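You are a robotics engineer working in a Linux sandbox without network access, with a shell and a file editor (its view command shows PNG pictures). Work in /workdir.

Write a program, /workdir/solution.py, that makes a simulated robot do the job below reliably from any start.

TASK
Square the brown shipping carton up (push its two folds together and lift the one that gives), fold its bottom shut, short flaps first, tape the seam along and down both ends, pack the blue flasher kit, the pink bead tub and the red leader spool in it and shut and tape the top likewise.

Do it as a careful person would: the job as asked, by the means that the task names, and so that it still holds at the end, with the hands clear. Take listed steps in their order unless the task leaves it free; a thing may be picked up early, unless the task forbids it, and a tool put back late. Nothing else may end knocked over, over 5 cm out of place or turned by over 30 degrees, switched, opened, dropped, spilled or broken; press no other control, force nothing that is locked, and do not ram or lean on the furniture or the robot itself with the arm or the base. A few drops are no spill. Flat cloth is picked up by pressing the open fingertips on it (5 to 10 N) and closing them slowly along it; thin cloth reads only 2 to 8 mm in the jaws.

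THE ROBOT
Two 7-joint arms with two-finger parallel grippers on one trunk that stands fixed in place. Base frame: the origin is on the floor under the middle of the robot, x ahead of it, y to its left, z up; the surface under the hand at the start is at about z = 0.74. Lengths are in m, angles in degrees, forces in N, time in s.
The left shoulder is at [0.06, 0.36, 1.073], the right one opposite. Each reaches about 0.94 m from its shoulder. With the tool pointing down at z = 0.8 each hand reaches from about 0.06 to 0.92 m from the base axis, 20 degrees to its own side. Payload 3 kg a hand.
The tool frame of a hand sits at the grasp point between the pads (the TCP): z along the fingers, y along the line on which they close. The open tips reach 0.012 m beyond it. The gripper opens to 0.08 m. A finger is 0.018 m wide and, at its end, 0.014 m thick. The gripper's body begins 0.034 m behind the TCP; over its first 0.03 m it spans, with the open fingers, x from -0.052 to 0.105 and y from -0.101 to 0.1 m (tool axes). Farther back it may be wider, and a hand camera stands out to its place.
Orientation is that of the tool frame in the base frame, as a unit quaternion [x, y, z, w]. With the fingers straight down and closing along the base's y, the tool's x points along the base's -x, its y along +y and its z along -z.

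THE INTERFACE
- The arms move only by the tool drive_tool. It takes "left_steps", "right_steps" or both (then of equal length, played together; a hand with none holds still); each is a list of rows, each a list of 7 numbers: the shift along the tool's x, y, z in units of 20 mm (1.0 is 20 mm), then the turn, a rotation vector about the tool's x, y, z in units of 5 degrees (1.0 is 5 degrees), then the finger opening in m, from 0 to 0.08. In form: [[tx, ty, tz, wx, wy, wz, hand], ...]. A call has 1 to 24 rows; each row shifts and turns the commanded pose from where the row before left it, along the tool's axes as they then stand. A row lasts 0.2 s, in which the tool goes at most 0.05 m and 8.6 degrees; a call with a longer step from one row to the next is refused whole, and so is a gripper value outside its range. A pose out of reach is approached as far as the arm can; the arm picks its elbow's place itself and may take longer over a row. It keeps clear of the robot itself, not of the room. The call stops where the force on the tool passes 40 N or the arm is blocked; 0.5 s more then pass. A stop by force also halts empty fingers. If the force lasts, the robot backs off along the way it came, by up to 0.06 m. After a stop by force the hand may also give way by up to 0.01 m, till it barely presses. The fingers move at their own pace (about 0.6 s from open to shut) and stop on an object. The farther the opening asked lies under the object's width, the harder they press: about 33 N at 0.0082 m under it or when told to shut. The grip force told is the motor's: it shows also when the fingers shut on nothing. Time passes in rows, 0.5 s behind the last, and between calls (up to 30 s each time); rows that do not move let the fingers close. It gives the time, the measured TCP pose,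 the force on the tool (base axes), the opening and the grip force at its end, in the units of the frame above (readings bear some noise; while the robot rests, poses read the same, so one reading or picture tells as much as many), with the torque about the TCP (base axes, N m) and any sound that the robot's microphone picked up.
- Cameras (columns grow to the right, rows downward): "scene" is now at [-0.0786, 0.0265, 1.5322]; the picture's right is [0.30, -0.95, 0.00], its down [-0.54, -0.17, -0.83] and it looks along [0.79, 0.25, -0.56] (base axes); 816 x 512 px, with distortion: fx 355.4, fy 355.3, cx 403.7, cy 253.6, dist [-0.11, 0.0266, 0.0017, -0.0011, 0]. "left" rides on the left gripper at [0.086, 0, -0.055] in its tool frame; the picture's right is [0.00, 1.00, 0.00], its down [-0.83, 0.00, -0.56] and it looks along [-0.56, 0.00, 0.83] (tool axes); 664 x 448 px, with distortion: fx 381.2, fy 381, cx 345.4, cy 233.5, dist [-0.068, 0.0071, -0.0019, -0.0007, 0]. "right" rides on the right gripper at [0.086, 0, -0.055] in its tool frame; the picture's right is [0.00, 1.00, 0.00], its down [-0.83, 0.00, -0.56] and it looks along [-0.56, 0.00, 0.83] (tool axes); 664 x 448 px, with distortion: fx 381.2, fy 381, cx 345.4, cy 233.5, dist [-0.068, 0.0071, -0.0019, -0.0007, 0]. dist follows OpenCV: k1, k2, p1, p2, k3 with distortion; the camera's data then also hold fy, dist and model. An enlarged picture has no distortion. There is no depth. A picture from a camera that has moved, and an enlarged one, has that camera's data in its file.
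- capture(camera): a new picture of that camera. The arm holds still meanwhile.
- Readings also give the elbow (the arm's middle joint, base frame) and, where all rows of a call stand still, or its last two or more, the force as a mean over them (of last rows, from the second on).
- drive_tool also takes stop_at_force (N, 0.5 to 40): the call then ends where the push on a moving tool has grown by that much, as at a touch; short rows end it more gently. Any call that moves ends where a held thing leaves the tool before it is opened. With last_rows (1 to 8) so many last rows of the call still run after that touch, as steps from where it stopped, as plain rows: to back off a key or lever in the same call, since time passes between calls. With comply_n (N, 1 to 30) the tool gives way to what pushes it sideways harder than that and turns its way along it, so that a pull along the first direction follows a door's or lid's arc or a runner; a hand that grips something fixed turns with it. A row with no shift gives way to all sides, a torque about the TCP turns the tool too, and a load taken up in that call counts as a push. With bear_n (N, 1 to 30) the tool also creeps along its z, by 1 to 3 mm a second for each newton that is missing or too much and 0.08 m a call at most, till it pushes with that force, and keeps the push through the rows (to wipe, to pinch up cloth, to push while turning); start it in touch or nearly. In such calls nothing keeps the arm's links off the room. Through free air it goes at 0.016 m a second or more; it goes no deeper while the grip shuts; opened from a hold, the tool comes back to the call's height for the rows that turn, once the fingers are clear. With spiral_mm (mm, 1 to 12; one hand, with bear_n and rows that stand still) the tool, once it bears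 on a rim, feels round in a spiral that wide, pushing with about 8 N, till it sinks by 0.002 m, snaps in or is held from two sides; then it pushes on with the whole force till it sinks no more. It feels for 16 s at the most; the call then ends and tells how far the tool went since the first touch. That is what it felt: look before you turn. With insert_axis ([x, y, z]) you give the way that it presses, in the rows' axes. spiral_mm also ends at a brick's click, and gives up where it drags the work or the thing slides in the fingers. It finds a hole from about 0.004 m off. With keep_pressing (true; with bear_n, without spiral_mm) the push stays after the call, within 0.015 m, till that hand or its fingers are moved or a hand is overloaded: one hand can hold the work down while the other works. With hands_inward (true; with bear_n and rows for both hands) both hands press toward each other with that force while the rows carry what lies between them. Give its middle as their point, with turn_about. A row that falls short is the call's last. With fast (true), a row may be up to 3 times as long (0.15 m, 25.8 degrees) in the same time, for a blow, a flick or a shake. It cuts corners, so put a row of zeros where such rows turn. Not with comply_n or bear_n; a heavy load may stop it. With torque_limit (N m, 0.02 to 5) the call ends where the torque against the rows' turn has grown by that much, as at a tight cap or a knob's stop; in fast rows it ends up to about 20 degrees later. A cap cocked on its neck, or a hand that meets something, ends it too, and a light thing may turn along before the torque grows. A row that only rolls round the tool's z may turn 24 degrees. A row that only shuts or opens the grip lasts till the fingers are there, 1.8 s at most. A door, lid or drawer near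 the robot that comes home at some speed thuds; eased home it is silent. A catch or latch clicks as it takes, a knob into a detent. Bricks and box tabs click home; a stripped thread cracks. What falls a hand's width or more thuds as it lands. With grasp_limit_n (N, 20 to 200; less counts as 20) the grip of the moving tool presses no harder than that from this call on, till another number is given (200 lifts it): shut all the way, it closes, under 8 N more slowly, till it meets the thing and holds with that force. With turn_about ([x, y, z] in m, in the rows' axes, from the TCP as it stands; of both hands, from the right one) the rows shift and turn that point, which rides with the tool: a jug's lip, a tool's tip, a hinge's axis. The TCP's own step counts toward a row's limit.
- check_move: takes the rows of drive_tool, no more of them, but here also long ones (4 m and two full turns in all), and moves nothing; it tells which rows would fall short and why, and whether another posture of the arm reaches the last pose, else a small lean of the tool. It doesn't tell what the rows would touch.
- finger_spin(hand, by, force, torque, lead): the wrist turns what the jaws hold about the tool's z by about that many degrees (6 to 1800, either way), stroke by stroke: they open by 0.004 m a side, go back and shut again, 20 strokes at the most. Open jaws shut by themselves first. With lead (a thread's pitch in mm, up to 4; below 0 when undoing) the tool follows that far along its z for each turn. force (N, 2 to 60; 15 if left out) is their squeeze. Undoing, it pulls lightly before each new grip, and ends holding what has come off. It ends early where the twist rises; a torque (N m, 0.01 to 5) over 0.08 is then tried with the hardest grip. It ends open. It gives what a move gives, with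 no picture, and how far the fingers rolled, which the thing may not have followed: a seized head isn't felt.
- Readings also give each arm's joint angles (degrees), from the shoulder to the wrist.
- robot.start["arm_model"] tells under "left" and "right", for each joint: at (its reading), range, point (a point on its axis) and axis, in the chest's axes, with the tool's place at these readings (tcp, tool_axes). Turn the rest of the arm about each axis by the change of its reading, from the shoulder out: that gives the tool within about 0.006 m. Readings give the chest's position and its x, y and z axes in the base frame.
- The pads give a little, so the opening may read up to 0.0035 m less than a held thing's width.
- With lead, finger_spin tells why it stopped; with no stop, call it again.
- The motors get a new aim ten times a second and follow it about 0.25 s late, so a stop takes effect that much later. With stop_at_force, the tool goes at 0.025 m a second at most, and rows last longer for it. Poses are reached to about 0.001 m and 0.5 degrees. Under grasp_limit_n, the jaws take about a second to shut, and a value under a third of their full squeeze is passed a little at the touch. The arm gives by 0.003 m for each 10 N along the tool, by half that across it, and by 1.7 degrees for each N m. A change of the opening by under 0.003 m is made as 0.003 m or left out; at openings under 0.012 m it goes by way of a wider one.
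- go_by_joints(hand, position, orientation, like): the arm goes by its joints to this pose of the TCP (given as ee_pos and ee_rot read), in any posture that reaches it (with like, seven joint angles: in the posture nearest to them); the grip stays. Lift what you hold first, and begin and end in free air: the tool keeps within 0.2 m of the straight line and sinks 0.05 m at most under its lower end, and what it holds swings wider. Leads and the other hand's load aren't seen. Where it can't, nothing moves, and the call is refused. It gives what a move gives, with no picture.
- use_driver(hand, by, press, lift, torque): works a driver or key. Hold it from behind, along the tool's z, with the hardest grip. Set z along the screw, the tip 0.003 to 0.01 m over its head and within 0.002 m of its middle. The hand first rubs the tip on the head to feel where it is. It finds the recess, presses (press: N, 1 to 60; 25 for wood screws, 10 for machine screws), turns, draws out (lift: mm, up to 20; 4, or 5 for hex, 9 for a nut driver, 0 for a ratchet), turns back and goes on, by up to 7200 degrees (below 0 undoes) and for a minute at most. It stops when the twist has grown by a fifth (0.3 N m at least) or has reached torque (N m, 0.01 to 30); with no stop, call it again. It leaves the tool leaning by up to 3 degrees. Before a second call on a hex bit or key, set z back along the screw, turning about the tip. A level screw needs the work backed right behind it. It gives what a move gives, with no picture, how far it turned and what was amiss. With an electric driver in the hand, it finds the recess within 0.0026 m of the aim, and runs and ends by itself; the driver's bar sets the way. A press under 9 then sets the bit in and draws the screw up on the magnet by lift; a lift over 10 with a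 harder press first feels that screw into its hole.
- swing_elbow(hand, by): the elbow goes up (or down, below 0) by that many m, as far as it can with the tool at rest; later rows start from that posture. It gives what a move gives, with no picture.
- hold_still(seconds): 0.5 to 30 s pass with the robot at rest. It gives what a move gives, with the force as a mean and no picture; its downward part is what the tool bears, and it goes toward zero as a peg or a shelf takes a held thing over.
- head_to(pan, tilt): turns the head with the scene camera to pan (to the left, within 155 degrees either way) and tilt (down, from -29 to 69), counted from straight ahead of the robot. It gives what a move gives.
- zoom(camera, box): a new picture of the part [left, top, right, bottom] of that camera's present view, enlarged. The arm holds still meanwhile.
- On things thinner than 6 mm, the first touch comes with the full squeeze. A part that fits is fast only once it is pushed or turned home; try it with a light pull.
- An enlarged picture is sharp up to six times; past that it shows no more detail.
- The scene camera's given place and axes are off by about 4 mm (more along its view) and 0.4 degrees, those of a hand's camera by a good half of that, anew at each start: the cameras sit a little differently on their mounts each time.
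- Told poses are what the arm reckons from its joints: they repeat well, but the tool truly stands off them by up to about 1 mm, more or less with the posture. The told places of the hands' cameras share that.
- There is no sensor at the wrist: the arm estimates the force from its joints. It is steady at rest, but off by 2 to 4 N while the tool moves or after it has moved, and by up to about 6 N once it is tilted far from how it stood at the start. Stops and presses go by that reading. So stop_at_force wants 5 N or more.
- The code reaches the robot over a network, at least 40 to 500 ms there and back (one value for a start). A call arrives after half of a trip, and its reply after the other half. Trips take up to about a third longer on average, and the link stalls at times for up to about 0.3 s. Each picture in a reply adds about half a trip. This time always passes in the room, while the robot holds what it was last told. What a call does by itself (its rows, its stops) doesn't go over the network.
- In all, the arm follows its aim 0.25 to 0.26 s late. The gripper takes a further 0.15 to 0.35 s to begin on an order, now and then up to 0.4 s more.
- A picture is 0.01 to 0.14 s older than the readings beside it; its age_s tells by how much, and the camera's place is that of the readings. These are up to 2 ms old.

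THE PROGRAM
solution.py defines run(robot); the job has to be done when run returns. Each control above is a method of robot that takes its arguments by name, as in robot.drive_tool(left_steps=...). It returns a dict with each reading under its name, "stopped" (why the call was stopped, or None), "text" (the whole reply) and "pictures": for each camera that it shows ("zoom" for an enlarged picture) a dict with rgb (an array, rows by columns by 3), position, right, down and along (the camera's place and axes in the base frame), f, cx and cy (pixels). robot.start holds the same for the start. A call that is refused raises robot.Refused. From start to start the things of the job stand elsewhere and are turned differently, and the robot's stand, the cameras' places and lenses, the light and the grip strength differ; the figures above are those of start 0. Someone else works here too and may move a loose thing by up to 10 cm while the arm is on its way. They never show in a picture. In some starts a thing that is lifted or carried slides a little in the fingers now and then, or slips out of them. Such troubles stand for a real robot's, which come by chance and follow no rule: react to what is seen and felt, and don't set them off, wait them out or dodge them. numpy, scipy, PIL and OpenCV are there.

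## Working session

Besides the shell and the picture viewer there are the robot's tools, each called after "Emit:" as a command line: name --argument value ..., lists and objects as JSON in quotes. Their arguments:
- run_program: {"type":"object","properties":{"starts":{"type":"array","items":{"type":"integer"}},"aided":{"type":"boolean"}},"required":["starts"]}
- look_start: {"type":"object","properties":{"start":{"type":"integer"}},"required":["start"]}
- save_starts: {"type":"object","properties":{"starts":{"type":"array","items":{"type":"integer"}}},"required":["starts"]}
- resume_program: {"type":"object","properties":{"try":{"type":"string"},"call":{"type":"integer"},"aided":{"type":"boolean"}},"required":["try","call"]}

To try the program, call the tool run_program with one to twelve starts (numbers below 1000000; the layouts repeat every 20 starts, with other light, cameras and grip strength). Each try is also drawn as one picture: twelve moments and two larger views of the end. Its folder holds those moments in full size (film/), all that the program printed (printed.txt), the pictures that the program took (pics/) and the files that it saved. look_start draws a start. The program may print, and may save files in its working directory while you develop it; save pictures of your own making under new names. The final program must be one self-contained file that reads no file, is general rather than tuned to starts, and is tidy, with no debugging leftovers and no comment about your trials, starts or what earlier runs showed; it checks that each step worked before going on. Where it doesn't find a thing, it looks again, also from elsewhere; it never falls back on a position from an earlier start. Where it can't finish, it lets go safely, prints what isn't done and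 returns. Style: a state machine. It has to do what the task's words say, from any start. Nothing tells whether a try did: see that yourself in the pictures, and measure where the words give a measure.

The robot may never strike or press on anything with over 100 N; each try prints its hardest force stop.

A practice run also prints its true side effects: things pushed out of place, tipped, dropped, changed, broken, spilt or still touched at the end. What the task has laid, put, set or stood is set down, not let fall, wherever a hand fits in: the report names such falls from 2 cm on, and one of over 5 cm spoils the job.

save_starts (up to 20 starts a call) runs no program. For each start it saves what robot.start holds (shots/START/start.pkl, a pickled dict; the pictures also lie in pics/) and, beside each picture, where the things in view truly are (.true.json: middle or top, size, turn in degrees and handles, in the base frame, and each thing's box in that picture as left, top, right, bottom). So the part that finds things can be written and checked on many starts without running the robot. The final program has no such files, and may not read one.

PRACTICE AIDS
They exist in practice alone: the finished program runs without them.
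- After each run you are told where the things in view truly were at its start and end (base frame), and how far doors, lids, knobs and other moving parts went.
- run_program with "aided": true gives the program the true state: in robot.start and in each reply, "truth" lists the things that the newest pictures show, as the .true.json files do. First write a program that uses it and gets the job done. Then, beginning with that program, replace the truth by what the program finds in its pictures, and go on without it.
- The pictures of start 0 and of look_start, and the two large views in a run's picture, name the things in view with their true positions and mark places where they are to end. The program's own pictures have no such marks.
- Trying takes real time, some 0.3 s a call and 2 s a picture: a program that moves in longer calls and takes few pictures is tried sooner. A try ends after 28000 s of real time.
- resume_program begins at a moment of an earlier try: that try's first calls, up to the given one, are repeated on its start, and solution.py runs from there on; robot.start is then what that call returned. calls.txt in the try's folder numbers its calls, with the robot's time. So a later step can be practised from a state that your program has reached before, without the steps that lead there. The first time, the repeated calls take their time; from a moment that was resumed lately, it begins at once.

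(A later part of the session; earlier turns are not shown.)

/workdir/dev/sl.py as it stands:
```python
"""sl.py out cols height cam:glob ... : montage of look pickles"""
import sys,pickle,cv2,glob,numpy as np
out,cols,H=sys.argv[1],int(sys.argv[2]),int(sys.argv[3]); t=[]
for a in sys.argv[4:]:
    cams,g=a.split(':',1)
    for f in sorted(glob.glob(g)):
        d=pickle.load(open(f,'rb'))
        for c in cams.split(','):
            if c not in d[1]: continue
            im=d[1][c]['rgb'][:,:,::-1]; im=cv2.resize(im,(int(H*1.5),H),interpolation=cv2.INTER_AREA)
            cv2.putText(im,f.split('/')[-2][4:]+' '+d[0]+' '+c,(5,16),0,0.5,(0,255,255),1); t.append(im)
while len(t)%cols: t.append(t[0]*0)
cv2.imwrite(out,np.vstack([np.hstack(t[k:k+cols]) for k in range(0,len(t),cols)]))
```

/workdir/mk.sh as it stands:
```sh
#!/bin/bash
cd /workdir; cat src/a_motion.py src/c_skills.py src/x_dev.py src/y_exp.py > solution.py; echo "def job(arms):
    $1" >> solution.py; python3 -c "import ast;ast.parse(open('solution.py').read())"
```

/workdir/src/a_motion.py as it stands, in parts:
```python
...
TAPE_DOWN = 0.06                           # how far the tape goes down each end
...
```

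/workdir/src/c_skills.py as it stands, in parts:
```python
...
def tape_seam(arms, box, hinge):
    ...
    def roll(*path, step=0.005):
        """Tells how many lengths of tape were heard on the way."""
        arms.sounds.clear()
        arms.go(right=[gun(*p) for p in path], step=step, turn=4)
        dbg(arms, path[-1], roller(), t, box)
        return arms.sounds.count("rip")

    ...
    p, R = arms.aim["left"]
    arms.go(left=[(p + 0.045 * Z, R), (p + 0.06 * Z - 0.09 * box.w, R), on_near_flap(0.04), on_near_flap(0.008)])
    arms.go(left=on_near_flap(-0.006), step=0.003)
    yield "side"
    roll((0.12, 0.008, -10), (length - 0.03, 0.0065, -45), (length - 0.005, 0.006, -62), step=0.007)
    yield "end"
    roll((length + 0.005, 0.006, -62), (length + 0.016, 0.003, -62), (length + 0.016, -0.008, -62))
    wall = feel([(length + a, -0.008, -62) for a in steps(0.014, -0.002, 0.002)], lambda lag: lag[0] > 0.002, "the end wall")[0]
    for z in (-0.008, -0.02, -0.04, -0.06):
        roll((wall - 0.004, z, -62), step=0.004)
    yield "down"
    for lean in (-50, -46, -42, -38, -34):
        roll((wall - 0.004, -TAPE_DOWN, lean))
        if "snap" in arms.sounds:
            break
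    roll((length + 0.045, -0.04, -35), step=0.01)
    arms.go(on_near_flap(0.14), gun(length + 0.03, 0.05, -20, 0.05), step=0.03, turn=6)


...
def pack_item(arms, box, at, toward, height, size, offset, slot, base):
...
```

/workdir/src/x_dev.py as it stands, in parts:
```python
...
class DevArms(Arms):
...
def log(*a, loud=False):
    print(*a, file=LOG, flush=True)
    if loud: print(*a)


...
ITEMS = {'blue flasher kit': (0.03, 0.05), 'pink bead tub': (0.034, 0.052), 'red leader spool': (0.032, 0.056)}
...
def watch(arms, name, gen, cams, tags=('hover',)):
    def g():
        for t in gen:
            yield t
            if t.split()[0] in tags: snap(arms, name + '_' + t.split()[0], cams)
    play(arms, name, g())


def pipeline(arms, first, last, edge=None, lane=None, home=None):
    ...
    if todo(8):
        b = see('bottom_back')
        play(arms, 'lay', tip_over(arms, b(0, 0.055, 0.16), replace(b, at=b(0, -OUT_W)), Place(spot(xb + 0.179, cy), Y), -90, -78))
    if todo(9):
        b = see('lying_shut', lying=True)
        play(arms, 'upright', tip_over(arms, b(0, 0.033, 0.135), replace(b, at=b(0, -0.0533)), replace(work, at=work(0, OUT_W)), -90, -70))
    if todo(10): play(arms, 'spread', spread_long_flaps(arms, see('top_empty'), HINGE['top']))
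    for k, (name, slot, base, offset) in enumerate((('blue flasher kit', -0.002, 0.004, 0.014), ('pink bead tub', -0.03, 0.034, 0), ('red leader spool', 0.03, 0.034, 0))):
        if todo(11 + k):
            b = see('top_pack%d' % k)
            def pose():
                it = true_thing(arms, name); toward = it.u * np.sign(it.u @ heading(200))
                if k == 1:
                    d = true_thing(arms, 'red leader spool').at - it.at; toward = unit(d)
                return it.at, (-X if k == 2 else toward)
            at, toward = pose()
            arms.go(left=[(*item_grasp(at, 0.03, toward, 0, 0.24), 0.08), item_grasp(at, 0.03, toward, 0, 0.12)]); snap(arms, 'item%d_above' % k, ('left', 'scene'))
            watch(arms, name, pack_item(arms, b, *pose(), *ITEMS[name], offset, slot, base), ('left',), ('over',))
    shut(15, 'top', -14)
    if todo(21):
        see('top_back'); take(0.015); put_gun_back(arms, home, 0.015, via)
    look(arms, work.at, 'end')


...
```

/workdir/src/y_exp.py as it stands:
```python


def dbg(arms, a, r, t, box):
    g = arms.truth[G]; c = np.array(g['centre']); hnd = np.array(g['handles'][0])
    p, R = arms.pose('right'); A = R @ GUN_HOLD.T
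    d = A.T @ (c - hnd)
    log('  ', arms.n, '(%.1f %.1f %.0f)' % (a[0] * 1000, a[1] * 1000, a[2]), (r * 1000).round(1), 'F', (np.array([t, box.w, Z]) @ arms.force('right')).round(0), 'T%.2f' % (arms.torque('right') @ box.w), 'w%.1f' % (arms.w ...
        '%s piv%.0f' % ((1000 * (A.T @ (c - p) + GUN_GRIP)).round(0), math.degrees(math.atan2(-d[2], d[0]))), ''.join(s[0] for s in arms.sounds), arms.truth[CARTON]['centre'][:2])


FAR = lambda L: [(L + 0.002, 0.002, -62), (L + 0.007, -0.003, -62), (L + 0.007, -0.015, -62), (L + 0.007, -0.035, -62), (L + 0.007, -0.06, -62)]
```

```bash
cd /workdir; cat runs/065*/log.txt | sed -n '/side:/,/-- back/p' | sed 's/C\[.*//' | cut -c1-150;  python3 dev/sl.py /tmp/a.png 3 300 "left,scene,right:runs/065_start17/look_*_end.pkl"
```

```text
[33] side: L[-1.  0. 12.] R[ 2. -2. 10.] E0.25,-0.38 
   36 (221.9 6.0 -62) [222.3   7.2] F [3. 4. 1.] T0.15 w22.4 [-1.  1. -0.] piv-0 rrrrrrr [0.376, -0.156]
[36] end: L[ 1.  2. 13.] R[ 0. -6.  1.] E0.25,-0.36 
   37 (242.9 -8.0 -62) [244.1  -8.3] F [ 2.  1. -3.] T-0.27 w22.0 [ 0. -1.  0.] piv-0  [0.376, -0.156]
   38 (238.9 -8.0 -62) [239.9  -7.6] F [ 2.  3. -3.] T-0.44 w22.0 [ 0. -1.  0.] piv-0  [0.376, -0.156]
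   39 (236.9 -8.0 -62) [239.3  -8.7] F [ 6.  3. -3.] T-0.74 w22.0 [ 0. -1.  0.] piv-0  [0.376, -0.156]
   40 (235.3 -8.0 -62) [238.8  -9.7] F [ 7.  3. -3.] T-0.72 w22.0 [ 0. -0.  0.] piv-0 r [0.376, -0.155]
   41 (235.3 -20.0 -62) [238.5 -20.3] F [ 6.  1. -2.] T-0.68 w22.0 [ 1. -1. -0.] piv-0  [0.377, -0.155]
   42 (235.3 -40.0 -62) [238.  -40.5] F [ 7.  3. -2.] T-0.98 w22.0 [ 0. -0.  0.] piv-1 r [0.377, -0.155]
   43 (235.3 -60.0 -62) [237.9 -60.9] F [ 6.  4. -3.] T-0.80 w22.0 [ 1. -1. -0.] piv-0  [0.377, -0.155]
[43] down: L[ 1.  2. 13.] R[-2. -7. -3.] E0.25,-0.40 
   44 (235.3 -60.0 -50) [236.8 -59.4] F [ 4.  1. -6.] T-0.54 w22.0 [ 0. -1.  0.] piv-1  [0.377, -0.155]
   45 (235.3 -60.0 -46) [236.8 -59.3] F [ 6.  2. -4.] T-0.81 w22.0 [ 0. -1.  1.] piv-1  [0.377, -0.155]
   46 (235.3 -60.0 -42) [237.3 -60.1] F [ 6.  4. -3.] T-0.62 w22.0 [ 0. -0. -0.] piv-0 s [0.377, -0.155]
   47 (271.9 -40.0 -35) [271.9 -38.5] F [ 4.  4. -4.] T-0.29 w22.0 [-0. -1.  0.] piv-0  [0.377, -0.155]
-- back from call 52 t 339.0
```

View /tmp/a.png

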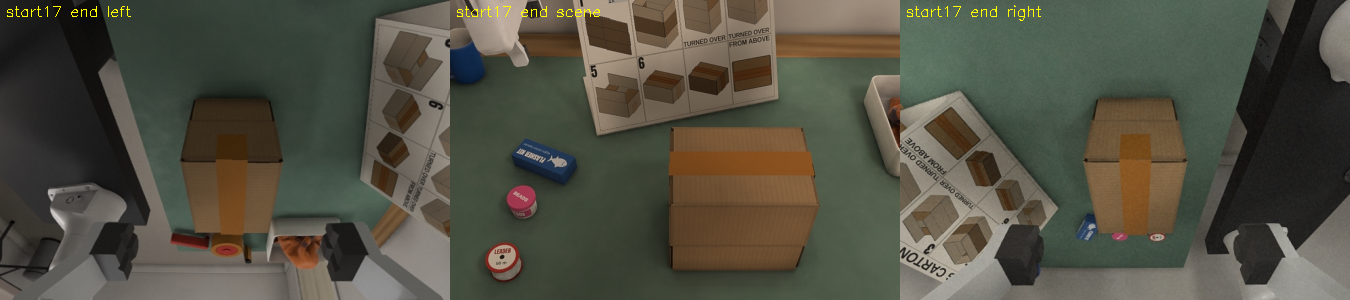

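```bash
cd /workdir; python3 - <<'E'
p='src/c_skills.py'; s=open(p).read()
s=s.replace('''    for z in (-0.008, -0.02, -0.04, -0.06):
        roll((wall - 0.004, z, -62), step=0.004)
''','''    roll((wall - 0.0055, -0.006, -62), (wall - 0.0055, -TAPE_DOWN, -62), step=0.004)
''').replace("roll((wall - 0.004, -TAPE_DOWN, lean))","roll((wall - 0.0045, -TAPE_DOWN, lean))")
open(p,'w').write(s)
p='src/x_dev.py'; s=open(p).read()
s=s.replace("""        if todo(11 + k):
            b = see""","""        for attempt in range(3 * todo(11 + k)):
            b = see""")
s=s.replace("""            watch(arms, name, pack_item(arms, b, *pose(), *ITEMS[name], offset, slot, base), ('left',), ('over',))
""","""            try:
                watch(arms, name, pack_item(arms, b, *pose(), *ITEMS[name], offset, slot, base), ('left',), ('over',)); break
            except Trouble as e:
                log('SLIP', name, e, loud=True)
""")
open(p,'w').write(s)
E
./mk.sh 'pipeline(arms,0,21)'
```

```text
(no output)
```

Emit:
run_program --starts '[2,3,8,10,13,15]' --aided true

```text
start 2: the program ran to its end; ended at 483 s after 277 calls; force stops 0; side effects: none; picture: runs/066_start2/film.png
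truly, at the start (base frame, m): brown shipping carton middle [0.551, 0.004, 0.742], turned -111.0 degrees; blue flasher kit middle [0.703, 0.173, 0.755], turned 100.0 degrees; brown shipping carton inside top [0.509, 0.02, 0.818], turned -111.0 degrees; pink bead tub middle [0.57, 0.24, 0.757], turned -69.0 degrees; red leader spool middle [0.484, 0.23, 0.756], turned -95.0 degrees; brown shipping carton back top flap middle [0.579, -0.168, 0.751], turned to 0.0 degrees (shut 90.0, open 0.0); brown shipping carton back wall middle [0.496, -0.136, 0.751], turned to 178.0 degrees (shut 90.0, open 0.0); brown shipping carton front top flap middle [0.634, -0.029, 0.742], turned to 0.0 degrees (shut 90.0, open 0.0); brown shipping carton left top flap middle [0.643, 0.006, 0.748], turned to 0.0 degrees (shut 90.0, open 0.0); brown shipping carton left wall middle [0.564, 0.036, 0.748], turned to 2.0 degrees (shut 90.0, open 0.0); brown shipping carton back bottom flap middle [0.414, -0.104, 0.751], turned to 0.0 degrees (shut 90.0, open 0.0); brown shipping carton front bottom flap middle [0.468, 0.036, 0.742], turned to 0.0 degrees (shut 90.0, open 0.0); brown shipping carton left bottom flap middle [0.484, 0.067, 0.748], turned to 0.0 degrees (shut 90.0, open 0.0); red tape gun middle [0.57, -0.35, 0.769], turned 7.0 degrees; carton leaflet middle [0.89, 0.04, 0.873], turned -83.0 degrees
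truly, at the end (base frame, m): brown shipping carton middle [0.558, -0.173, 0.792], turned -88.0 degrees; blue flasher kit middle [0.477, -0.174, 0.759], turned 2.0 degrees; brown shipping carton inside top [0.481, -0.175, 0.748], turned -88.0 degrees; pink bead tub middle [0.7, 0.048, 0.757], turned -131.0 degrees; red leader spool middle [0.484, 0.23, 0.756], turned -95.0 degrees; carton leaflet middle [0.89, 0.04, 0.873], turned -83.0 degrees; brown shipping carton left top flap middle [0.477, -0.063, 0.877], turned to 0.0 degrees (shut 90.0, open 0.0); brown shipping carton front top flap middle [0.587, -0.172, 0.867], turned to -50.5 degrees (shut 90.0, open 0.0); brown shipping carton right top flap middle [0.485, -0.287, 0.877], turned to -0.0 degrees (shut 90.0, open 0.0); brown shipping carton left wall middle [0.477, -0.063, 0.792], turned to 89.9 degrees (shut 90.0, open 0.0); brown shipping carton left bottom flap middle [0.478, -0.102, 0.745], turned to 89.8 degrees (shut 90.0, open 0.0); brown shipping carton front bottom flap middle [0.52, -0.174, 0.742], turned to 90.1 degrees (shut 90.0, open 0.0); brown shipping carton right wall middle [0.485, -0.287, 0.792], turned to 89.9 degrees (shut 90.0, open 0.0); brown shipping carton back top flap middle [0.375, -0.179, 0.867], turned to -50.2 degrees (shut 90.0, open 0.0); red tape gun middle [0.495, -0.621, 0.769], turned -20.0 degrees; brown shipping carton back wall middle [0.404, -0.178, 0.792], turned to 90.1 degrees (shut 90.0, open 0.0)
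truly, parts that move: brown shipping carton back top flap turns from 90 (shut) to 0 (open) degrees: 0 at the start, -88.6 to 2.1 on the way, -50.2 at the end; brown shipping carton back wall turns from 90 (shut) to 0 (open) degrees: 178 at the start, 45.4 to 178 on the way, 90.1 at the end; brown shipping carton front top flap turns from 90 (shut) to 0 (open) degrees: 0 at the start, -89 to 1.8 on the way, -50.5 at the end; brown shipping carton left top flap turns from 90 (shut) to 0 (open) degrees: 0 at the start, 0 to 0 on the way, 0 at the end; brown shipping carton left wall turns from 90 (shut) to 0 (open) degrees: 2 at the start, 2 to 134.6 on the way, 89.9 at the end; brown shipping carton back bottom flap turns from 90 (shut) to 0 (open) degrees: 0 at the start, -0.2 to 90.3 on the way, 90.1 at the end; brown shipping carton front bottom flap turns from 90 (shut) to 0 (open) degrees: 0 at the start, 0 to 90.3 on the way, 90.1 at the end; brown shipping carton left bottom flap turns from 90 (shut) to 0 (open) degrees: 0 at the start, 0 to 108.2 on the way, 89.8 at the end
peak 133.5 rest 88.8
SLIP pink bead tub stopped in row 7 (left hand): the held thing left the tool; the commanded pose is now the measured one
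TROUBLE a pose is out of reach 276 [30.8, 61.1, -10.0, 29.2, 3.5, 112.4, -17.9] [-12.5, -23.9, -4.9, 131.3, 7.9, 75.5, -108.9] C[0.558, -0.173, 0.792] y-88 t90 btf=-50 fbf=90 ftf=-50 lbf=90 lw=90

start 3: the program ran to its end; ended at 222 s after 134 calls; force stops 0; side effects: order box back bottom is still touched; picture: runs/066_start3/film.png
truly, at the start (base frame, m): brown shipping carton middle [0.589, 0.0, 0.742], turned -96.0 degrees; blue flasher kit middle [0.747, 0.252, 0.755], turned 48.0 degrees; brown shipping carton inside top [0.545, 0.005, 0.818], turned -96.0 degrees; pink bead tub middle [0.622, 0.22, 0.757], turned -107.0 degrees; red leader spool middle [0.539, 0.186, 0.756], turned -90.0 degrees; brown shipping carton back wall middle [0.574, -0.149, 0.751], turned to 178.0 degrees (shut 90.0, open 0.0); brown shipping carton back bottom flap middle [0.486, -0.14, 0.751], turned to 0.0 degrees (shut 90.0, open 0.0); brown shipping carton back top flap middle [0.663, -0.158, 0.751], turned to 0.0 degrees (shut 90.0, open 0.0); brown shipping carton front bottom flap middle [0.501, 0.009, 0.742], turned to 0.0 degrees (shut 90.0, open 0.0); brown shipping carton left bottom flap middle [0.508, 0.044, 0.748], turned to 0.0 degrees (shut 90.0, open 0.0); brown shipping carton left wall middle [0.593, 0.035, 0.748], turned to 2.0 degrees (shut 90.0, open 0.0); brown shipping carton front top flap middle [0.678, -0.009, 0.742], turned to 0.0 degrees (shut 90.0, open 0.0); brown shipping carton left top flap middle [0.677, 0.027, 0.748], turned to 0.0 degrees (shut 90.0, open 0.0); red tape gun middle [0.593, -0.379, 0.769], turned 5.0 degrees
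truly, at the end (base frame, m): brown shipping carton middle [0.502, -0.143, 0.866], turned -158.0 degrees; blue flasher kit middle [0.747, 0.252, 0.755], turned 48.0 degrees; brown shipping carton inside top [0.53, -0.215, 0.911], turned -158.0 degrees; pink bead tub middle [0.622, 0.22, 0.757], turned -107.0 degrees; red leader spool middle [0.539, 0.186, 0.756], turned -90.0 degrees; brown shipping carton left wall middle [0.634, -0.173, 0.866], turned to 89.6 degrees (shut 90.0, open 0.0); brown shipping carton left bottom flap middle [0.598, -0.187, 0.915], turned to 87.3 degrees (shut 90.0, open 0.0); brown shipping carton right wall middle [0.426, -0.256, 0.866], turned to 89.6 degrees (shut 90.0, open 0.0); brown shipping carton right bottom flap middle [0.461, -0.242, 0.915], turned to 87.6 degrees (shut 90.0, open 0.0); brown shipping carton left top flap middle [0.634, -0.173, 0.782], turned to 0.0 degrees (shut 90.0, open 0.0); brown shipping carton right top flap middle [0.426, -0.256, 0.782], turned to -0.0 degrees (shut 90.0, open 0.0); brown shipping carton back bottom flap middle [0.546, -0.257, 0.939], turned to 55.2 degrees (shut 90.0, open 0.0); brown shipping carton back wall middle [0.558, -0.286, 0.866], turned to 90.4 degrees (shut 90.0, open 0.0); brown shipping carton front bottom flap middle [0.513, -0.171, 0.941], turned to 52.0 degrees (shut 90.0, open 0.0); brown shipping carton back top flap middle [0.558, -0.285, 0.778], turned to 1.5 degrees (shut 90.0, open 0.0); brown shipping carton front top flap middle [0.502, -0.143, 0.778], turned to 0.2 degrees (shut 90.0, open 0.0)
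truly, parts that move: brown shipping carton back wall turns from 90 (shut) to 0 (open) degrees: 178 at the start, 45 to 178 on the way, 90.4 at the end; brown shipping carton back bottom flap turns from 90 (shut) to 0 (open) degrees: 0 at the start, -0.2 to 88.4 on the way, 55.2 at the end; brown shipping carton back top flap turns from 90 (shut) to 0 (open) degrees: 0 at the start, -0.1 to 1.9 on the way, 1.5 at the end; brown shipping carton front bottom flap turns from 90 (shut) to 0 (open) degrees: 0 at the start, 0 to 90 on the way, 52 at the end; brown shipping carton left bottom flap turns from 90 (shut) to 0 (open) degrees: 0 at the start, 0 to 108.4 on the way, 87.3 at the end; brown shipping carton left wall turns from 90 (shut) to 0 (open) degrees: 2 at the start, 2 to 135 on the way, 89.6 at the end; brown shipping carton front top flap turns from 90 (shut) to 0 (open) degrees: 0 at the start, -0.2 to 1.5 on the way, 0.2 at the end; brown shipping carton left top flap turns from 90 (shut) to 0 (open) degrees: 0 at the start, 0 to 0 on the way, 0 at the end
peak 133.5 rest 89.5
TROUBLE a pose is out of reach 133 [31.8, 73.9, 14.2, 26.8, 14.1, 80.2, -34.7] [-2.3, -10.0, -3.5, 159.1, 56.9, 51.0, 20.2] C[0.502, -0.143, 0.866] y-158 t90 bbf=55 fbf=52 lbf=87 lw=90 rbf=88

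start 8: the program ran to its end; ended at 725 s after 387 calls; force stops 1, the hardest at 71 N; side effects: none; picture: runs/066_start8/film.png
truly, at the start (base frame, m): brown shipping carton middle [0.42, 0.05, 0.742], turned -95.0 degrees; blue flasher kit middle [0.568, 0.291, 0.755], turned -91.0 degrees; brown shipping carton inside top [0.376, 0.054, 0.818], turned -95.0 degrees; pink bead tub middle [0.459, 0.244, 0.757], turned -108.0 degrees; red leader spool middle [0.376, 0.239, 0.756], turned -86.0 degrees; carton leaflet middle [0.809, 0.098, 0.873], turned -100.0 degrees; brown shipping carton front top flap middle [0.509, 0.042, 0.742], turned to 0.0 degrees (shut 90.0, open 0.0); brown shipping carton left top flap middle [0.508, 0.077, 0.748], turned to 0.0 degrees (shut 90.0, open 0.0); brown shipping carton back top flap middle [0.494, -0.107, 0.751], turned to 0.0 degrees (shut 90.0, open 0.0); brown shipping carton left wall middle [0.424, 0.085, 0.748], turned to 2.0 degrees (shut 90.0, open 0.0); brown shipping carton back wall middle [0.406, -0.099, 0.751], turned to 178.0 degrees (shut 90.0, open 0.0); brown shipping carton left bottom flap middle [0.339, 0.093, 0.748], turned to 0.0 degrees (shut 90.0, open 0.0); brown shipping carton front bottom flap middle [0.332, 0.059, 0.742], turned to 0.0 degrees (shut 90.0, open 0.0); brown shipping carton back bottom flap middle [0.318, -0.091, 0.751], turned to 0.0 degrees (shut 90.0, open 0.0); red tape gun middle [0.491, -0.337, 0.769], turned 6.0 degrees
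truly, at the end (base frame, m): brown shipping carton middle [0.476, -0.271, 0.792], turned -138.0 degrees; red leader spool middle [0.441, -0.234, 0.79], turned 45.0 degrees; red tape gun middle [0.373, -0.571, 0.769], turned -7.0 degrees; brown shipping carton right wall middle [0.341, -0.29, 0.792], turned to 90.0 degrees (shut 90.0, open 0.0); brown shipping carton right top flap middle [0.37, -0.264, 0.841], turned to 87.0 degrees (shut 90.0, open 0.0); brown shipping carton front top flap middle [0.456, -0.25, 0.868], turned to 49.5 degrees (shut 90.0, open 0.0); orange club t-shirt middle [0.686, -0.562, 0.779], its own corners (two of the hem, then the upper outer ends) [[0.593, -0.593, 0.747], [0.684, -0.597, 0.746], [0.768, -0.614, 0.745], [0.637, -0.487, 0.745]], the middle of its top edge [0.778, -0.511, 0.755], 21% lying open; shirt basket middle [0.687, -0.566, 0.772], turned -81.0 degrees; brown shipping carton back top flap middle [0.392, -0.18, 0.867], turned to 51.3 degrees (shut 90.0, open 0.0); brown shipping carton back bottom flap middle [0.398, -0.186, 0.742], turned to 90.0 degrees (shut 90.0, open 0.0); brown shipping carton back wall middle [0.372, -0.158, 0.792], turned to 90.0 degrees (shut 90.0, open 0.0); brown shipping carton left top flap middle [0.478, -0.165, 0.841], turned to 87.1 degrees (shut 90.0, open 0.0)
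truly, parts that move: brown shipping carton front top flap turns from 90 (shut) to 0 (open) degrees: 0 at the start, -89 to 87.8 on the way, 49.5 at the end; brown shipping carton left top flap turns from 90 (shut) to 0 (open) degrees: 0 at the start, 0 to 105.9 on the way, 87.1 at the end; brown shipping carton back top flap turns from 90 (shut) to 0 (open) degrees: 0 at the start, -89.4 to 90 on the way, 51.3 at the end; brown shipping carton left wall turns from 90 (shut) to 0 (open) degrees: 2 at the start, 2 to 135 on the way, 90 at the end; brown shipping carton back wall turns from 90 (shut) to 0 (open) degrees: 178 at the start, 45 to 178 on the way, 90 at the end; brown shipping carton left bottom flap turns from 90 (shut) to 0 (open) degrees: 0 at the start, 0 to 111 on the way, 89.7 at the end; brown shipping carton front bottom flap turns from 90 (shut) to 0 (open) degrees: 0 at the start, 0 to 90.3 on the way, 90 at the end; brown shipping carton back bottom flap turns from 90 (shut) to 0 (open) degrees: 0 at the start, -0.4 to 90.3 on the way, 90 at the end
peak 133.5 rest 89.8
SLIP blue flasher kit stopped in row 4 (left hand): the force on the tool passed its limit at 71 N (the readings are from after the stop); the commanded pose is now the measured one
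TROUBLE stopped in row 4 (right hand): the held thing left the tool; the commanded pose is now the measured one 386 [21.5, -25.5, -0.5, 134.2, 10.2, 68.1, -72.6] [12.8, -3.4, -34.3, 165.4, 76.0, -1.4, -77.9] C[0.476, -0.271, 0.792] y-138 t90 bbf=90 btf=51 fbf=90 ftf=50 ltf=87 rtf=87

start 10: the program ran to its end; ended at 862 s after 452 calls; force stops 0; side effects: none; picture: runs/066_start10/film.png
truly, at the start (base frame, m): brown shipping carton middle [0.496, 0.081, 0.742], turned -86.0 degrees; blue flasher kit middle [0.703, 0.218, 0.755], turned 94.0 degrees; brown shipping carton inside top [0.452, 0.078, 0.818], turned -86.0 degrees; pink bead tub middle [0.561, 0.292, 0.757], turned -95.0 degrees; red leader spool middle [0.469, 0.279, 0.756], turned -113.0 degrees; brown shipping carton back wall middle [0.507, -0.068, 0.751], turned to 178.0 degrees (shut 90.0, open 0.0); brown shipping carton back bottom flap middle [0.419, -0.075, 0.751], turned to 0.0 degrees (shut 90.0, open 0.0); brown shipping carton back top flap middle [0.596, -0.062, 0.751], turned to 0.0 degrees (shut 90.0, open 0.0); brown shipping carton front bottom flap middle [0.408, 0.075, 0.742], turned to 0.0 degrees (shut 90.0, open 0.0); brown shipping carton left wall middle [0.494, 0.116, 0.748], turned to 2.0 degrees (shut 90.0, open 0.0); brown shipping carton left bottom flap middle [0.409, 0.11, 0.748], turned to 0.0 degrees (shut 90.0, open 0.0); brown shipping carton front top flap middle [0.585, 0.088, 0.742], turned to 0.0 degrees (shut 90.0, open 0.0); brown shipping carton left top flap middle [0.578, 0.123, 0.748], turned to 0.0 degrees (shut 90.0, open 0.0); red tape gun middle [0.529, -0.315, 0.769], turned 7.0 degrees; carton leaflet middle [0.874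, -0.09, 0.873], turned -74.0 degrees
truly, at the end (base frame, m): brown shipping carton middle [0.541, -0.046, 0.792], turned -90.0 degrees; pink bead tub middle [0.515, 0.221, 0.757], turned -91.0 degrees; brown shipping carton left top flap middle [0.464, 0.028, 0.839], turned to 89.9 degrees (shut 90.0, open 0.0); brown shipping carton left wall middle [0.464, 0.066, 0.792], turned to 89.8 degrees (shut 90.0, open 0.0); brown shipping carton front top flap middle [0.503, -0.046, 0.843], turned to 90.2 degrees (shut 90.0, open 0.0); brown shipping carton back top flap middle [0.425, -0.046, 0.843], turned to 90.3 degrees (shut 90.0, open 0.0); red tape gun middle [0.53, -0.314, 0.769], turned 7.0 degrees; brown shipping carton right top flap middle [0.464, -0.119, 0.839], turned to 89.9 degrees (shut 90.0, open 0.0); brown shipping carton back wall middle [0.387, -0.046, 0.792], turned to 90.2 degrees (shut 90.0, open 0.0); brown shipping carton right wall middle [0.464, -0.158, 0.792], turned to 89.8 degrees (shut 90.0, open 0.0)
truly, parts that move: brown shipping carton back wall turns from 90 (shut) to 0 (open) degrees: 178 at the start, 45 to 178 on the way, 90.2 at the end; brown shipping carton back bottom flap turns from 90 (shut) to 0 (open) degrees: 0 at the start, 0 to 90.3 on the way, 90 at the end; brown shipping carton back top flap turns from 90 (shut) to 0 (open) degrees: 0 at the start, -87 to 90.3 on the way, 90.3 at the end; brown shipping carton front bottom flap turns from 90 (shut) to 0 (open) degrees: 0 at the start, 0 to 90.3 on the way, 90 at the end; brown shipping carton left wall turns from 90 (shut) to 0 (open) degrees: 2 at the start, 2 to 135 on the way, 89.8 at the end; brown shipping carton left bottom flap turns from 90 (shut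) to 0 (open) degrees: 0 at the start, 0 to 106.4 on the way, 89.7 at the end; brown shipping carton front top flap turns from 90 (shut) to 0 (open) degrees: 0 at the start, -88 to 90.3 on the way, 90.2 at the end; brown shipping carton left top flap turns from 90 (shut) to 0 (open) degrees: 0 at the start, 0 to 106.1 on the way, 89.9 at the end
peak 133.5 rest 89.8

start 13: the program ran to its end; ended at 907 s after 481 calls; force stops 0; side effects: none; picture: runs/066_start13/film.png
truly, at the start (base frame, m): brown shipping carton middle [0.42, -0.005, 0.742], turned -90.0 degrees; blue flasher kit middle [0.562, 0.195, 0.755], turned 97.0 degrees; brown shipping carton inside top [0.375, -0.005, 0.818], turned -90.0 degrees; pink bead tub middle [0.475, 0.21, 0.757], turned -90.0 degrees; red leader spool middle [0.38, 0.205, 0.756], turned -90.0 degrees; carton leaflet middle [0.8, -0.08, 0.873], turned -90.0 degrees; brown shipping carton back top flap middle [0.509, -0.155, 0.751], turned to 0.0 degrees (shut 90.0, open 0.0); red tape gun middle [0.46, -0.39, 0.769], turned 10.0 degrees; brown shipping carton back wall middle [0.42, -0.155, 0.751], turned to 178.0 degrees (shut 90.0, open 0.0); brown shipping carton front top flap middle [0.509, -0.005, 0.742], turned to 0.0 degrees (shut 90.0, open 0.0); brown shipping carton left top flap middle [0.505, 0.03, 0.748], turned to 0.0 degrees (shut 90.0, open 0.0)
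truly, at the end (base frame, m): brown shipping carton middle [0.527, -0.12, 0.792], turned -90.0 degrees; brown shipping carton left top flap middle [0.45, -0.046, 0.839], turned to 90.0 degrees (shut 90.0, open 0.0); red tape gun middle [0.461, -0.389, 0.769], turned 10.0 degrees; brown shipping carton left wall middle [0.45, -0.008, 0.792], turned to 90.0 degrees (shut 90.0, open 0.0); brown shipping carton right top flap middle [0.451, -0.194, 0.839], turned to 90.0 degrees (shut 90.0, open 0.0); brown shipping carton front top flap middle [0.489, -0.12, 0.843], turned to 90.3 degrees (shut 90.0, open 0.0); brown shipping carton back top flap middle [0.412, -0.12, 0.843], turned to 90.3 degrees (shut 90.0, open 0.0); brown shipping carton right wall middle [0.451, -0.232, 0.792], turned to 90.0 degrees (shut 90.0, open 0.0)
truly, parts that move: brown shipping carton back top flap turns from 90 (shut) to 0 (open) degrees: 0 at the start, -89.2 to 90.3 on the way, 90.3 at the end; brown shipping carton back wall turns from 90 (shut) to 0 (open) degrees: 178 at the start, 45.3 to 178 on the way, 90 at the end; brown shipping carton front top flap turns from 90 (shut) to 0 (open) degrees: 0 at the start, -88.3 to 90.3 on the way, 90.3 at the end; brown shipping carton left top flap turns from 90 (shut) to 0 (open) degrees: 0 at the start, 0 to 106.9 on the way, 90 at the end; brown shipping carton left wall turns from 90 (shut) to 0 (open) degrees: 2 at the start, 2 to 134.7 on the way, 90 at the end; brown shipping carton right top flap turns from 90 (shut) to 0 (open) degrees: -0 at the start, -0 to 108.6 on the way, 90 at the end; brown shipping carton right wall turns from 90 (shut) to 0 (open) degrees: 2 at the start, 2 to 134.7 on the way, 90 at the end; brown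 shipping carton right bottom flap turns from 90 (shut) to 0 (open) degrees: -0 at the start, -0 to 109.6 on the way, 89.7 at the end
peak 133.5 rest 89.2
SLIP blue flasher kit stopped in row 4 (left hand): the held thing left the tool; the commanded pose is now the measured one
SLIP pink bead tub stopped in row 10 (left hand): the held thing left the tool; the commanded pose is now the measured one

start 15: the program ran to its end; ended at 338 s after 167 calls; force stops 0; side effects: order box back bottom is still touched; order box front bottom is still touched; tape gun is still touched; picture: runs/066_start15/film.png
truly, at the start (base frame, m): blue flasher kit middle [0.646, 0.173, 0.755], turned -111.0 degrees; brown shipping carton inside top [0.479, -0.038, 0.818], turned -93.0 degrees; pink bead tub middle [0.552, 0.199, 0.757], turned -81.0 degrees; red leader spool middle [0.389, 0.128, 0.756], turned -87.0 degrees; brown shipping carton back wall middle [0.516, -0.19, 0.751], turned to 178.0 degrees (shut 90.0, open 0.0); brown shipping carton back bottom flap middle [0.427, -0.186, 0.751], turned to 0.0 degrees (shut 90.0, open 0.0); brown shipping carton back top flap middle [0.605, -0.194, 0.751], turned to 0.0 degrees (shut 90.0, open 0.0); brown shipping carton front bottom flap middle [0.435, -0.036, 0.742], turned to 0.0 degrees (shut 90.0, open 0.0); brown shipping carton left wall middle [0.525, -0.005, 0.748], turned to 2.0 degrees (shut 90.0, open 0.0); brown shipping carton front top flap middle [0.612, -0.044, 0.742], turned to 0.0 degrees (shut 90.0, open 0.0); brown shipping carton left bottom flap middle [0.44, -0.001, 0.748], turned to 0.0 degrees (shut 90.0, open 0.0); brown shipping carton left top flap middle [0.61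, -0.009, 0.748], turned to 0.0 degrees (shut 90.0, open 0.0); red tape gun middle [0.488, -0.431, 0.769], turned 6.0 degrees; mug middle [0.92, 0.4, 0.787], turned 130.0 degrees
truly, at the end (base frame, m): brown shipping carton middle [0.419, -0.153, 0.866], turned -145.0 degrees; blue flasher kit middle [0.646, 0.173, 0.755], turned -111.0 degrees; brown shipping carton inside top [0.463, -0.216, 0.911], turned -145.0 degrees; pink bead tub middle [0.552, 0.199, 0.757], turned -81.0 degrees; red leader spool middle [0.389, 0.128, 0.756], turned -87.0 degrees; brown shipping carton right bottom flap middle [0.402, -0.258, 0.913], turned to 90.0 degrees (shut 90.0, open 0.0); brown shipping carton back bottom flap middle [0.485, -0.247, 0.917], turned to 90.3 degrees (shut 90.0, open 0.0); brown shipping carton front bottom flap middle [0.441, -0.184, 0.917], turned to 90.3 degrees (shut 90.0, open 0.0); red tape gun middle [0.626, -0.103, 0.997], turned -148.0 degrees; brown shipping carton back wall middle [0.507, -0.279, 0.866], turned to 90.0 degrees (shut 90.0, open 0.0); brown shipping carton left bottom flap middle [0.523, -0.174, 0.913], turned to 90.0 degrees (shut 90.0, open 0.0); brown shipping carton right wall middle [0.371, -0.279, 0.866], turned to 90.0 degrees (shut 90.0, open 0.0); brown shipping carton left wall middle [0.555, -0.152, 0.866], turned to 90.0 degrees (shut 90.0, open 0.0); brown shipping carton right top flap middle [0.371, -0.279, 0.782], turned to 0.0 degrees (shut 90.0, open 0.0); brown shipping carton front top flap middle [0.419, -0.152, 0.778], turned to -0.7 degrees (shut 90.0, open 0.0); brown shipping carton left top flap middle [0.555, -0.152, 0.782], turned to 0.0 degrees (shut 90.0, open 0.0)
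truly, parts that move: brown shipping carton back wall turns from 90 (shut) to 0 (open) degrees: 178 at the start, 45 to 178 on the way, 90 at the end; brown shipping carton back bottom flap turns from 90 (shut) to 0 (open) degrees: 0 at the start, 0 to 90.3 on the way, 90.3 at the end; brown shipping carton back top flap turns from 90 (shut) to 0 (open) degrees: 0 at the start, 0 to 2.3 on the way, 2.3 at the end; brown shipping carton front bottom flap turns from 90 (shut) to 0 (open) degrees: 0 at the start, 0 to 90.3 on the way, 90.3 at the end; brown shipping carton left wall turns from 90 (shut) to 0 (open) degrees: 2 at the start, 2 to 135 on the way, 90 at the end; brown shipping carton front top flap turns from 90 (shut) to 0 (open) degrees: 0 at the start, -0.7 to 1.4 on the way, -0.7 at the end; brown shipping carton left bottom flap turns from 90 (shut) to 0 (open) degrees: 0 at the start, 0 to 113.7 on the way, 90 at the end; brown shipping carton left top flap turns from 90 (shut) to 0 (open) degrees: 0 at the start, 0 to 0 on the way, 0 at the end
peak 133.5 rest 90.0
TROUBLE the tape does not stick to the end wall 166 [49.8, 35.9, 9.6, 88.1, -6.9, 56.3, 86.5] [-15.3, 35.7, 27.7, 90.2, 46.5, 95.7, 58.6] C[0.419, -0.153, 0.866] y-145 t90 bbf=90 fbf=90 lbf=90 lw=90 rbf=90
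```

```bash
cd /workdir; echo ==15; sed -n '/-- tape/,$p' runs/066_start15/log.txt | sed 's/C\[.*//' | cut -c1-140; echo ==8; grep -n -A12 "top_pack0" runs/066_start8/log.txt | sed 's/C\[[^g]*gun/gun/' | cut -c1-250 | head -16; tail -8 runs/066_start8/log.txt | sed 's/C\[[^g]*gun/gun/'| cut -c1-250; echo ==10;  grep -A9 "top_pack1" runs/066_start10/log.txt | sed 's/C\[[^g]*gun/gun/;s/C\[.*//' | cut -c1-250
```

```text
==15
-- tape from call 147 t 288.5
[148] hover: L[1. 1. 1.] R[-2. -1. -5.] E0.18,-0.33 
[151] held: L[-1.  1. 23.] R[-2. -1. -5.] E0.16,-0.33 
   154 (-15.6 -60.0 4) [-17.  -59.6] F [ 5.  1. -2.] T0.17 w22.0 [ 0.  0. -1.] piv0  [0.419, -0.153]
   155 (-13.2 -60.0 4) [-15.2 -59.2] F [ 5.  0. -2.] T0.06 w22.0 [-0.  0. -1.] piv0  [0.419, -0.153]
   156 (-10.8 -60.0 4) [-12.2 -58.6] F [ 4.  0. -2.] T0.21 w22.0 [ 0.  1. -1.] piv0  [0.419, -0.153]
   157 (-8.4 -60.0 4) [-12.2 -59.5] F [ 3. -1. -2.] T0.49 w22.0 [ 0.  0. -1.] piv-0  [0.419, -0.153]
   158 (0.0 -60.0 4) [ -6.7 -59.3] F [ 2.  1. -3.] T0.74 w22.4 [-0.  1. -1.] piv1  [0.419, -0.153]
   159 (0.0 4.0 4) [-2.4  6.4] F [ 3.  2. -0.] T0.18 w22.1 [ 1.  0. -1.] piv0  [0.419, -0.153]
   160 (-25.0 -60.0 4) [-25.9 -58. ] F [ 5.  1. -2.] T-0.14 w22.0 [ 1.  0. -1.] piv0 rs [0.419, -0.153]
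   161 (3.0 -60.0 4) [ -3.4 -58.5] F [ 1.  0. -3.] T0.73 w22.7 [ 1.  2. -1.] piv0  [0.419, -0.153]
   162 (3.0 4.0 4) [1.8 7. ] F [3. 0. 0.] T0.26 w22.8 [ 1.  2. -1.] piv0  [0.419, -0.153]
   163 (-25.0 -60.0 4) [-25.6 -56.9] F [ 5.  0. -1.] T0.09 w22.0 [ 2.  0. -1.] piv0 rs [0.419, -0.153]
   164 (6.0 -60.0 4) [  0.3 -57.8] F [ 0.  1. -2.] T0.76 w23.2 [ 1.  2. -1.] piv0  [0.419, -0.153]
   165 (6.0 4.0 4) [4.5 7.7] F [ 4.  1. -1.] T0.34 w23.2 [ 2.  3. -1.] piv0  [0.419, -0.153]
   166 (-25.0 -60.0 4) [-24.5 -56.1] F [ 5.  1. -1.] T0.09 w22.0 [ 4. -0. -1.] piv1  [0.419, -0.153]
TROUBLE the tape does not stick to the end wall 166 [49.8, 35.9, 9.6, 88.1, -6.9, 56.3, 86.5] [-15.3, 35.7, 27.7, 90.2, 46.5, 95.7, 58.6] 
==8
110:[240] look top_pack0 gun[0.395, -0.561, 0.769] kit[0.568, 0.291, 0.755] tub[0.459, 0.244, 0.757] spool[0.376, 0.239, 0.756]
111-[244] look item0_above gun[0.395, -0.561, 0.769] kit[0.568, 0.291, 0.755] tub[0.459, 0.244, 0.757] spool[0.376, 0.239, 0.756]
112--- blue flasher kit from call 244 t 462.9
113-[245] hover: L[0. 1. 1.] R[-1.  1.  1.] E0.35,-0.35 C[0.512, -0.103, 0.792] y-88 t90 btf=-51 fbf=90 ftf=-51 lbf=90 lw=90
114-  stop 246 stopped in row 4 (left hand): the force on the tool passed its limit at 71 N (the readings are from after the stop); the commanded pose is now the measured one [] [-0.3 -0.2 -0.3] [-0.4  0.2  0.1] [0.5657 0.282  0.7843] [ 0.4499 -0.4  
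115-SLIP blue flasher kit stopped in row 4 (left hand): the force on the tool passed its limit at 71 N (the readings are from after the stop); the commanded pose is now the measured one
116:[252] look top_pack0 gun[0.395, -0.561, 0.769] kit[0.502, 0.343, 0.755] tub[0.459, 0.244, 0.757] spool[0.376, 0.239, 0.756]
117-[255] look item0_above gun[0.395, -0.561, 0.769] kit[0.502, 0.343, 0.755] tub[0.459, 0.244, 0.757] spool[0.376, 0.239, 0.756]
118--- blue flasher kit from call 255 t 476.9
119-[256] hover: L[-1. -1. -1.] R[ 0. -0.  0.] E0.34,-0.35 C[0.512, -0.103, 0.792] y-88 t90 btf=-51 ftf=-51 lbf=90 lw=90
120-[259] gripped 0.0488: L[-0.  1.  2.] R[ 0. -0.  0.] E0.33,-0.35 C[0.512, -0.103, 0.792] y-88 t90 btf=-51 ftf=-51 lbf=90 lw=90
121-[261] over: L[-0. -0. -1.] R[ 1. -0.  0.] E0.23,-0.35 C[0.512, -0.103, 0.792] y-88 t90 bbf=90 btf=-51 fbf=90 ftf=-51 lbf=90 lw=90 rbf=90
122-[262] look blue flasher kit_over C[0.512, -0.103, 0.792] y-88 t90 bbf=90 btf=-51 fbf=90 ftf=-51 lbf=90 lw=90 rbf=90 kit[0.433, -0.106, 0.936] tub[0.459, 0.244, 0.757] spool[0.376, 0.239, 0.756]
123-[263] in: L[-0.  1. -1.] R[ 1. -0.  0.] E0.21,-0.35 C[0.512, -0.103, 0.792] y-88 t90 bbf=90 btf=-51 fbf=90 ftf=-51 lbf=90 lw=90 rbf=90
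124-  stop 264 stopped in row 15 (left hand): the force on the tool changed by as much as was asked; the commanded pose now lies on the row's line, as far along as the tool got [] [-0.9 -0.2  1.6] [ 1.  -0.3  0.1] [ 0.4228 -0.1062  0.7669] [ 0.45   -
125-[264] down True [-0.0013  0.0002 -0.001 ]: L[-1. -0.  2.] R[ 1. -0.  0.] E0.19,-0.35 C[0.512, -0.103, 0.792] y-88 t90 bbf=90 btf=-51 fbf=90 ftf=-51 lbf=90 lw=90 rbf=90
[368] pinched: L[-1.  8.  0.] R[-1. -7.  0.] E0.26,-0.36 C[0.52, -0.109, 0.792] y-92 t90 bbf=90 btf=51 fbf=90 ftf=55 lbf=90 ltf=87 lw=90 rbf=90 rtf=87
[369] moved: L[ 2.  5. -1.] R[-3. -2. -1.] E0.20,-0.38 C[0.476, -0.271, 0.793] y-137 t90 bbf=90 btf=51 fbf=90 ftf=55 lbf=90 ltf=87 lw=90 rbf=90 rtf=87
[378] look top_roof gun[0.395, -0.561, 0.769] kit[0.422, -0.21, 0.759] tub[0.401, -0.19, 0.79] spool[0.441, -0.234, 0.79]
[381] look gun_above gun[0.395, -0.561, 0.769] kit[0.422, -0.21, 0.759] tub[0.401, -0.19, 0.79] spool[0.441, -0.234, 0.79]
-- gun from call 381 t 715.5
[382] hover: L[-1.  1.  0.] R[-0.  0.  1.] E0.38,-0.37 C[0.476, -0.271, 0.792] y-138 t90 bbf=90 btf=51 fbf=90 ftf=50 ltf=87 rtf=87
  stop 386 stopped in row 4 (right hand): the held thing left the tool; the commanded pose is now the measured one [] [0.5 0.8 0.6] [-2.5 -0.4 -0.1] [0.4498 0.1795 1.1501] [ 0.3487 -0.5629  0.8594]
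TROUBLE stopped in row 4 (right hand): the held thing left the tool; the commanded pose is now the measured one 386 [21.5, -25.5, -0.5, 134.2, 10.2, 68.1, -72.6] [12.8, -3.4, -34.3, 165.4, 76.0, -1.4, -77.9] C[0.476, -0.271, 0.792] y-138 t90 bbf=90 b
==10
[262] look top_pack1 gun[0.495, -0.575, 0.769] kit[0.445, -0.119, 0.759] tub[0.561, 0.292, 0.757] spool[0.469, 0.279, 0.756]
[265] look item1_above gun[0.495, -0.575, 0.769] kit[0.445, -0.119, 0.759] tub[0.561, 0.292, 0.757] spool[0.469, 0.279, 0.756]
-- pink bead tub from call 265 t 502.1
[266] hover: L[ 1. -1.  0.] R[1. 0. 0.] E0.33,-0.35 
[269] gripped 0.0003: L[-0. -0.  0.] R[1. 0. 1.] E0.32,-0.35 
[271] over: L[ 0.  0. -1.] R[ 0.  1. -0.] E0.21,-0.35 
[272] look pink bead tub_over 
[273] in: L[ 0. -0. -0.] R[ 0.  1. -1.] E0.20,-0.35 
[274] down False [-0.0005  0.0015 -0.0037]: L[-0.  1.  1.] R[ 0.  1. -1.] E0.18,-0.35 
[282] look top_pack2 gun[0.495, -0.575, 0.769] kit[0.445, -0.119, 0.759] tub[0.506, 0.222, 0.757] spool[0.469, 0.279, 0.756]
```

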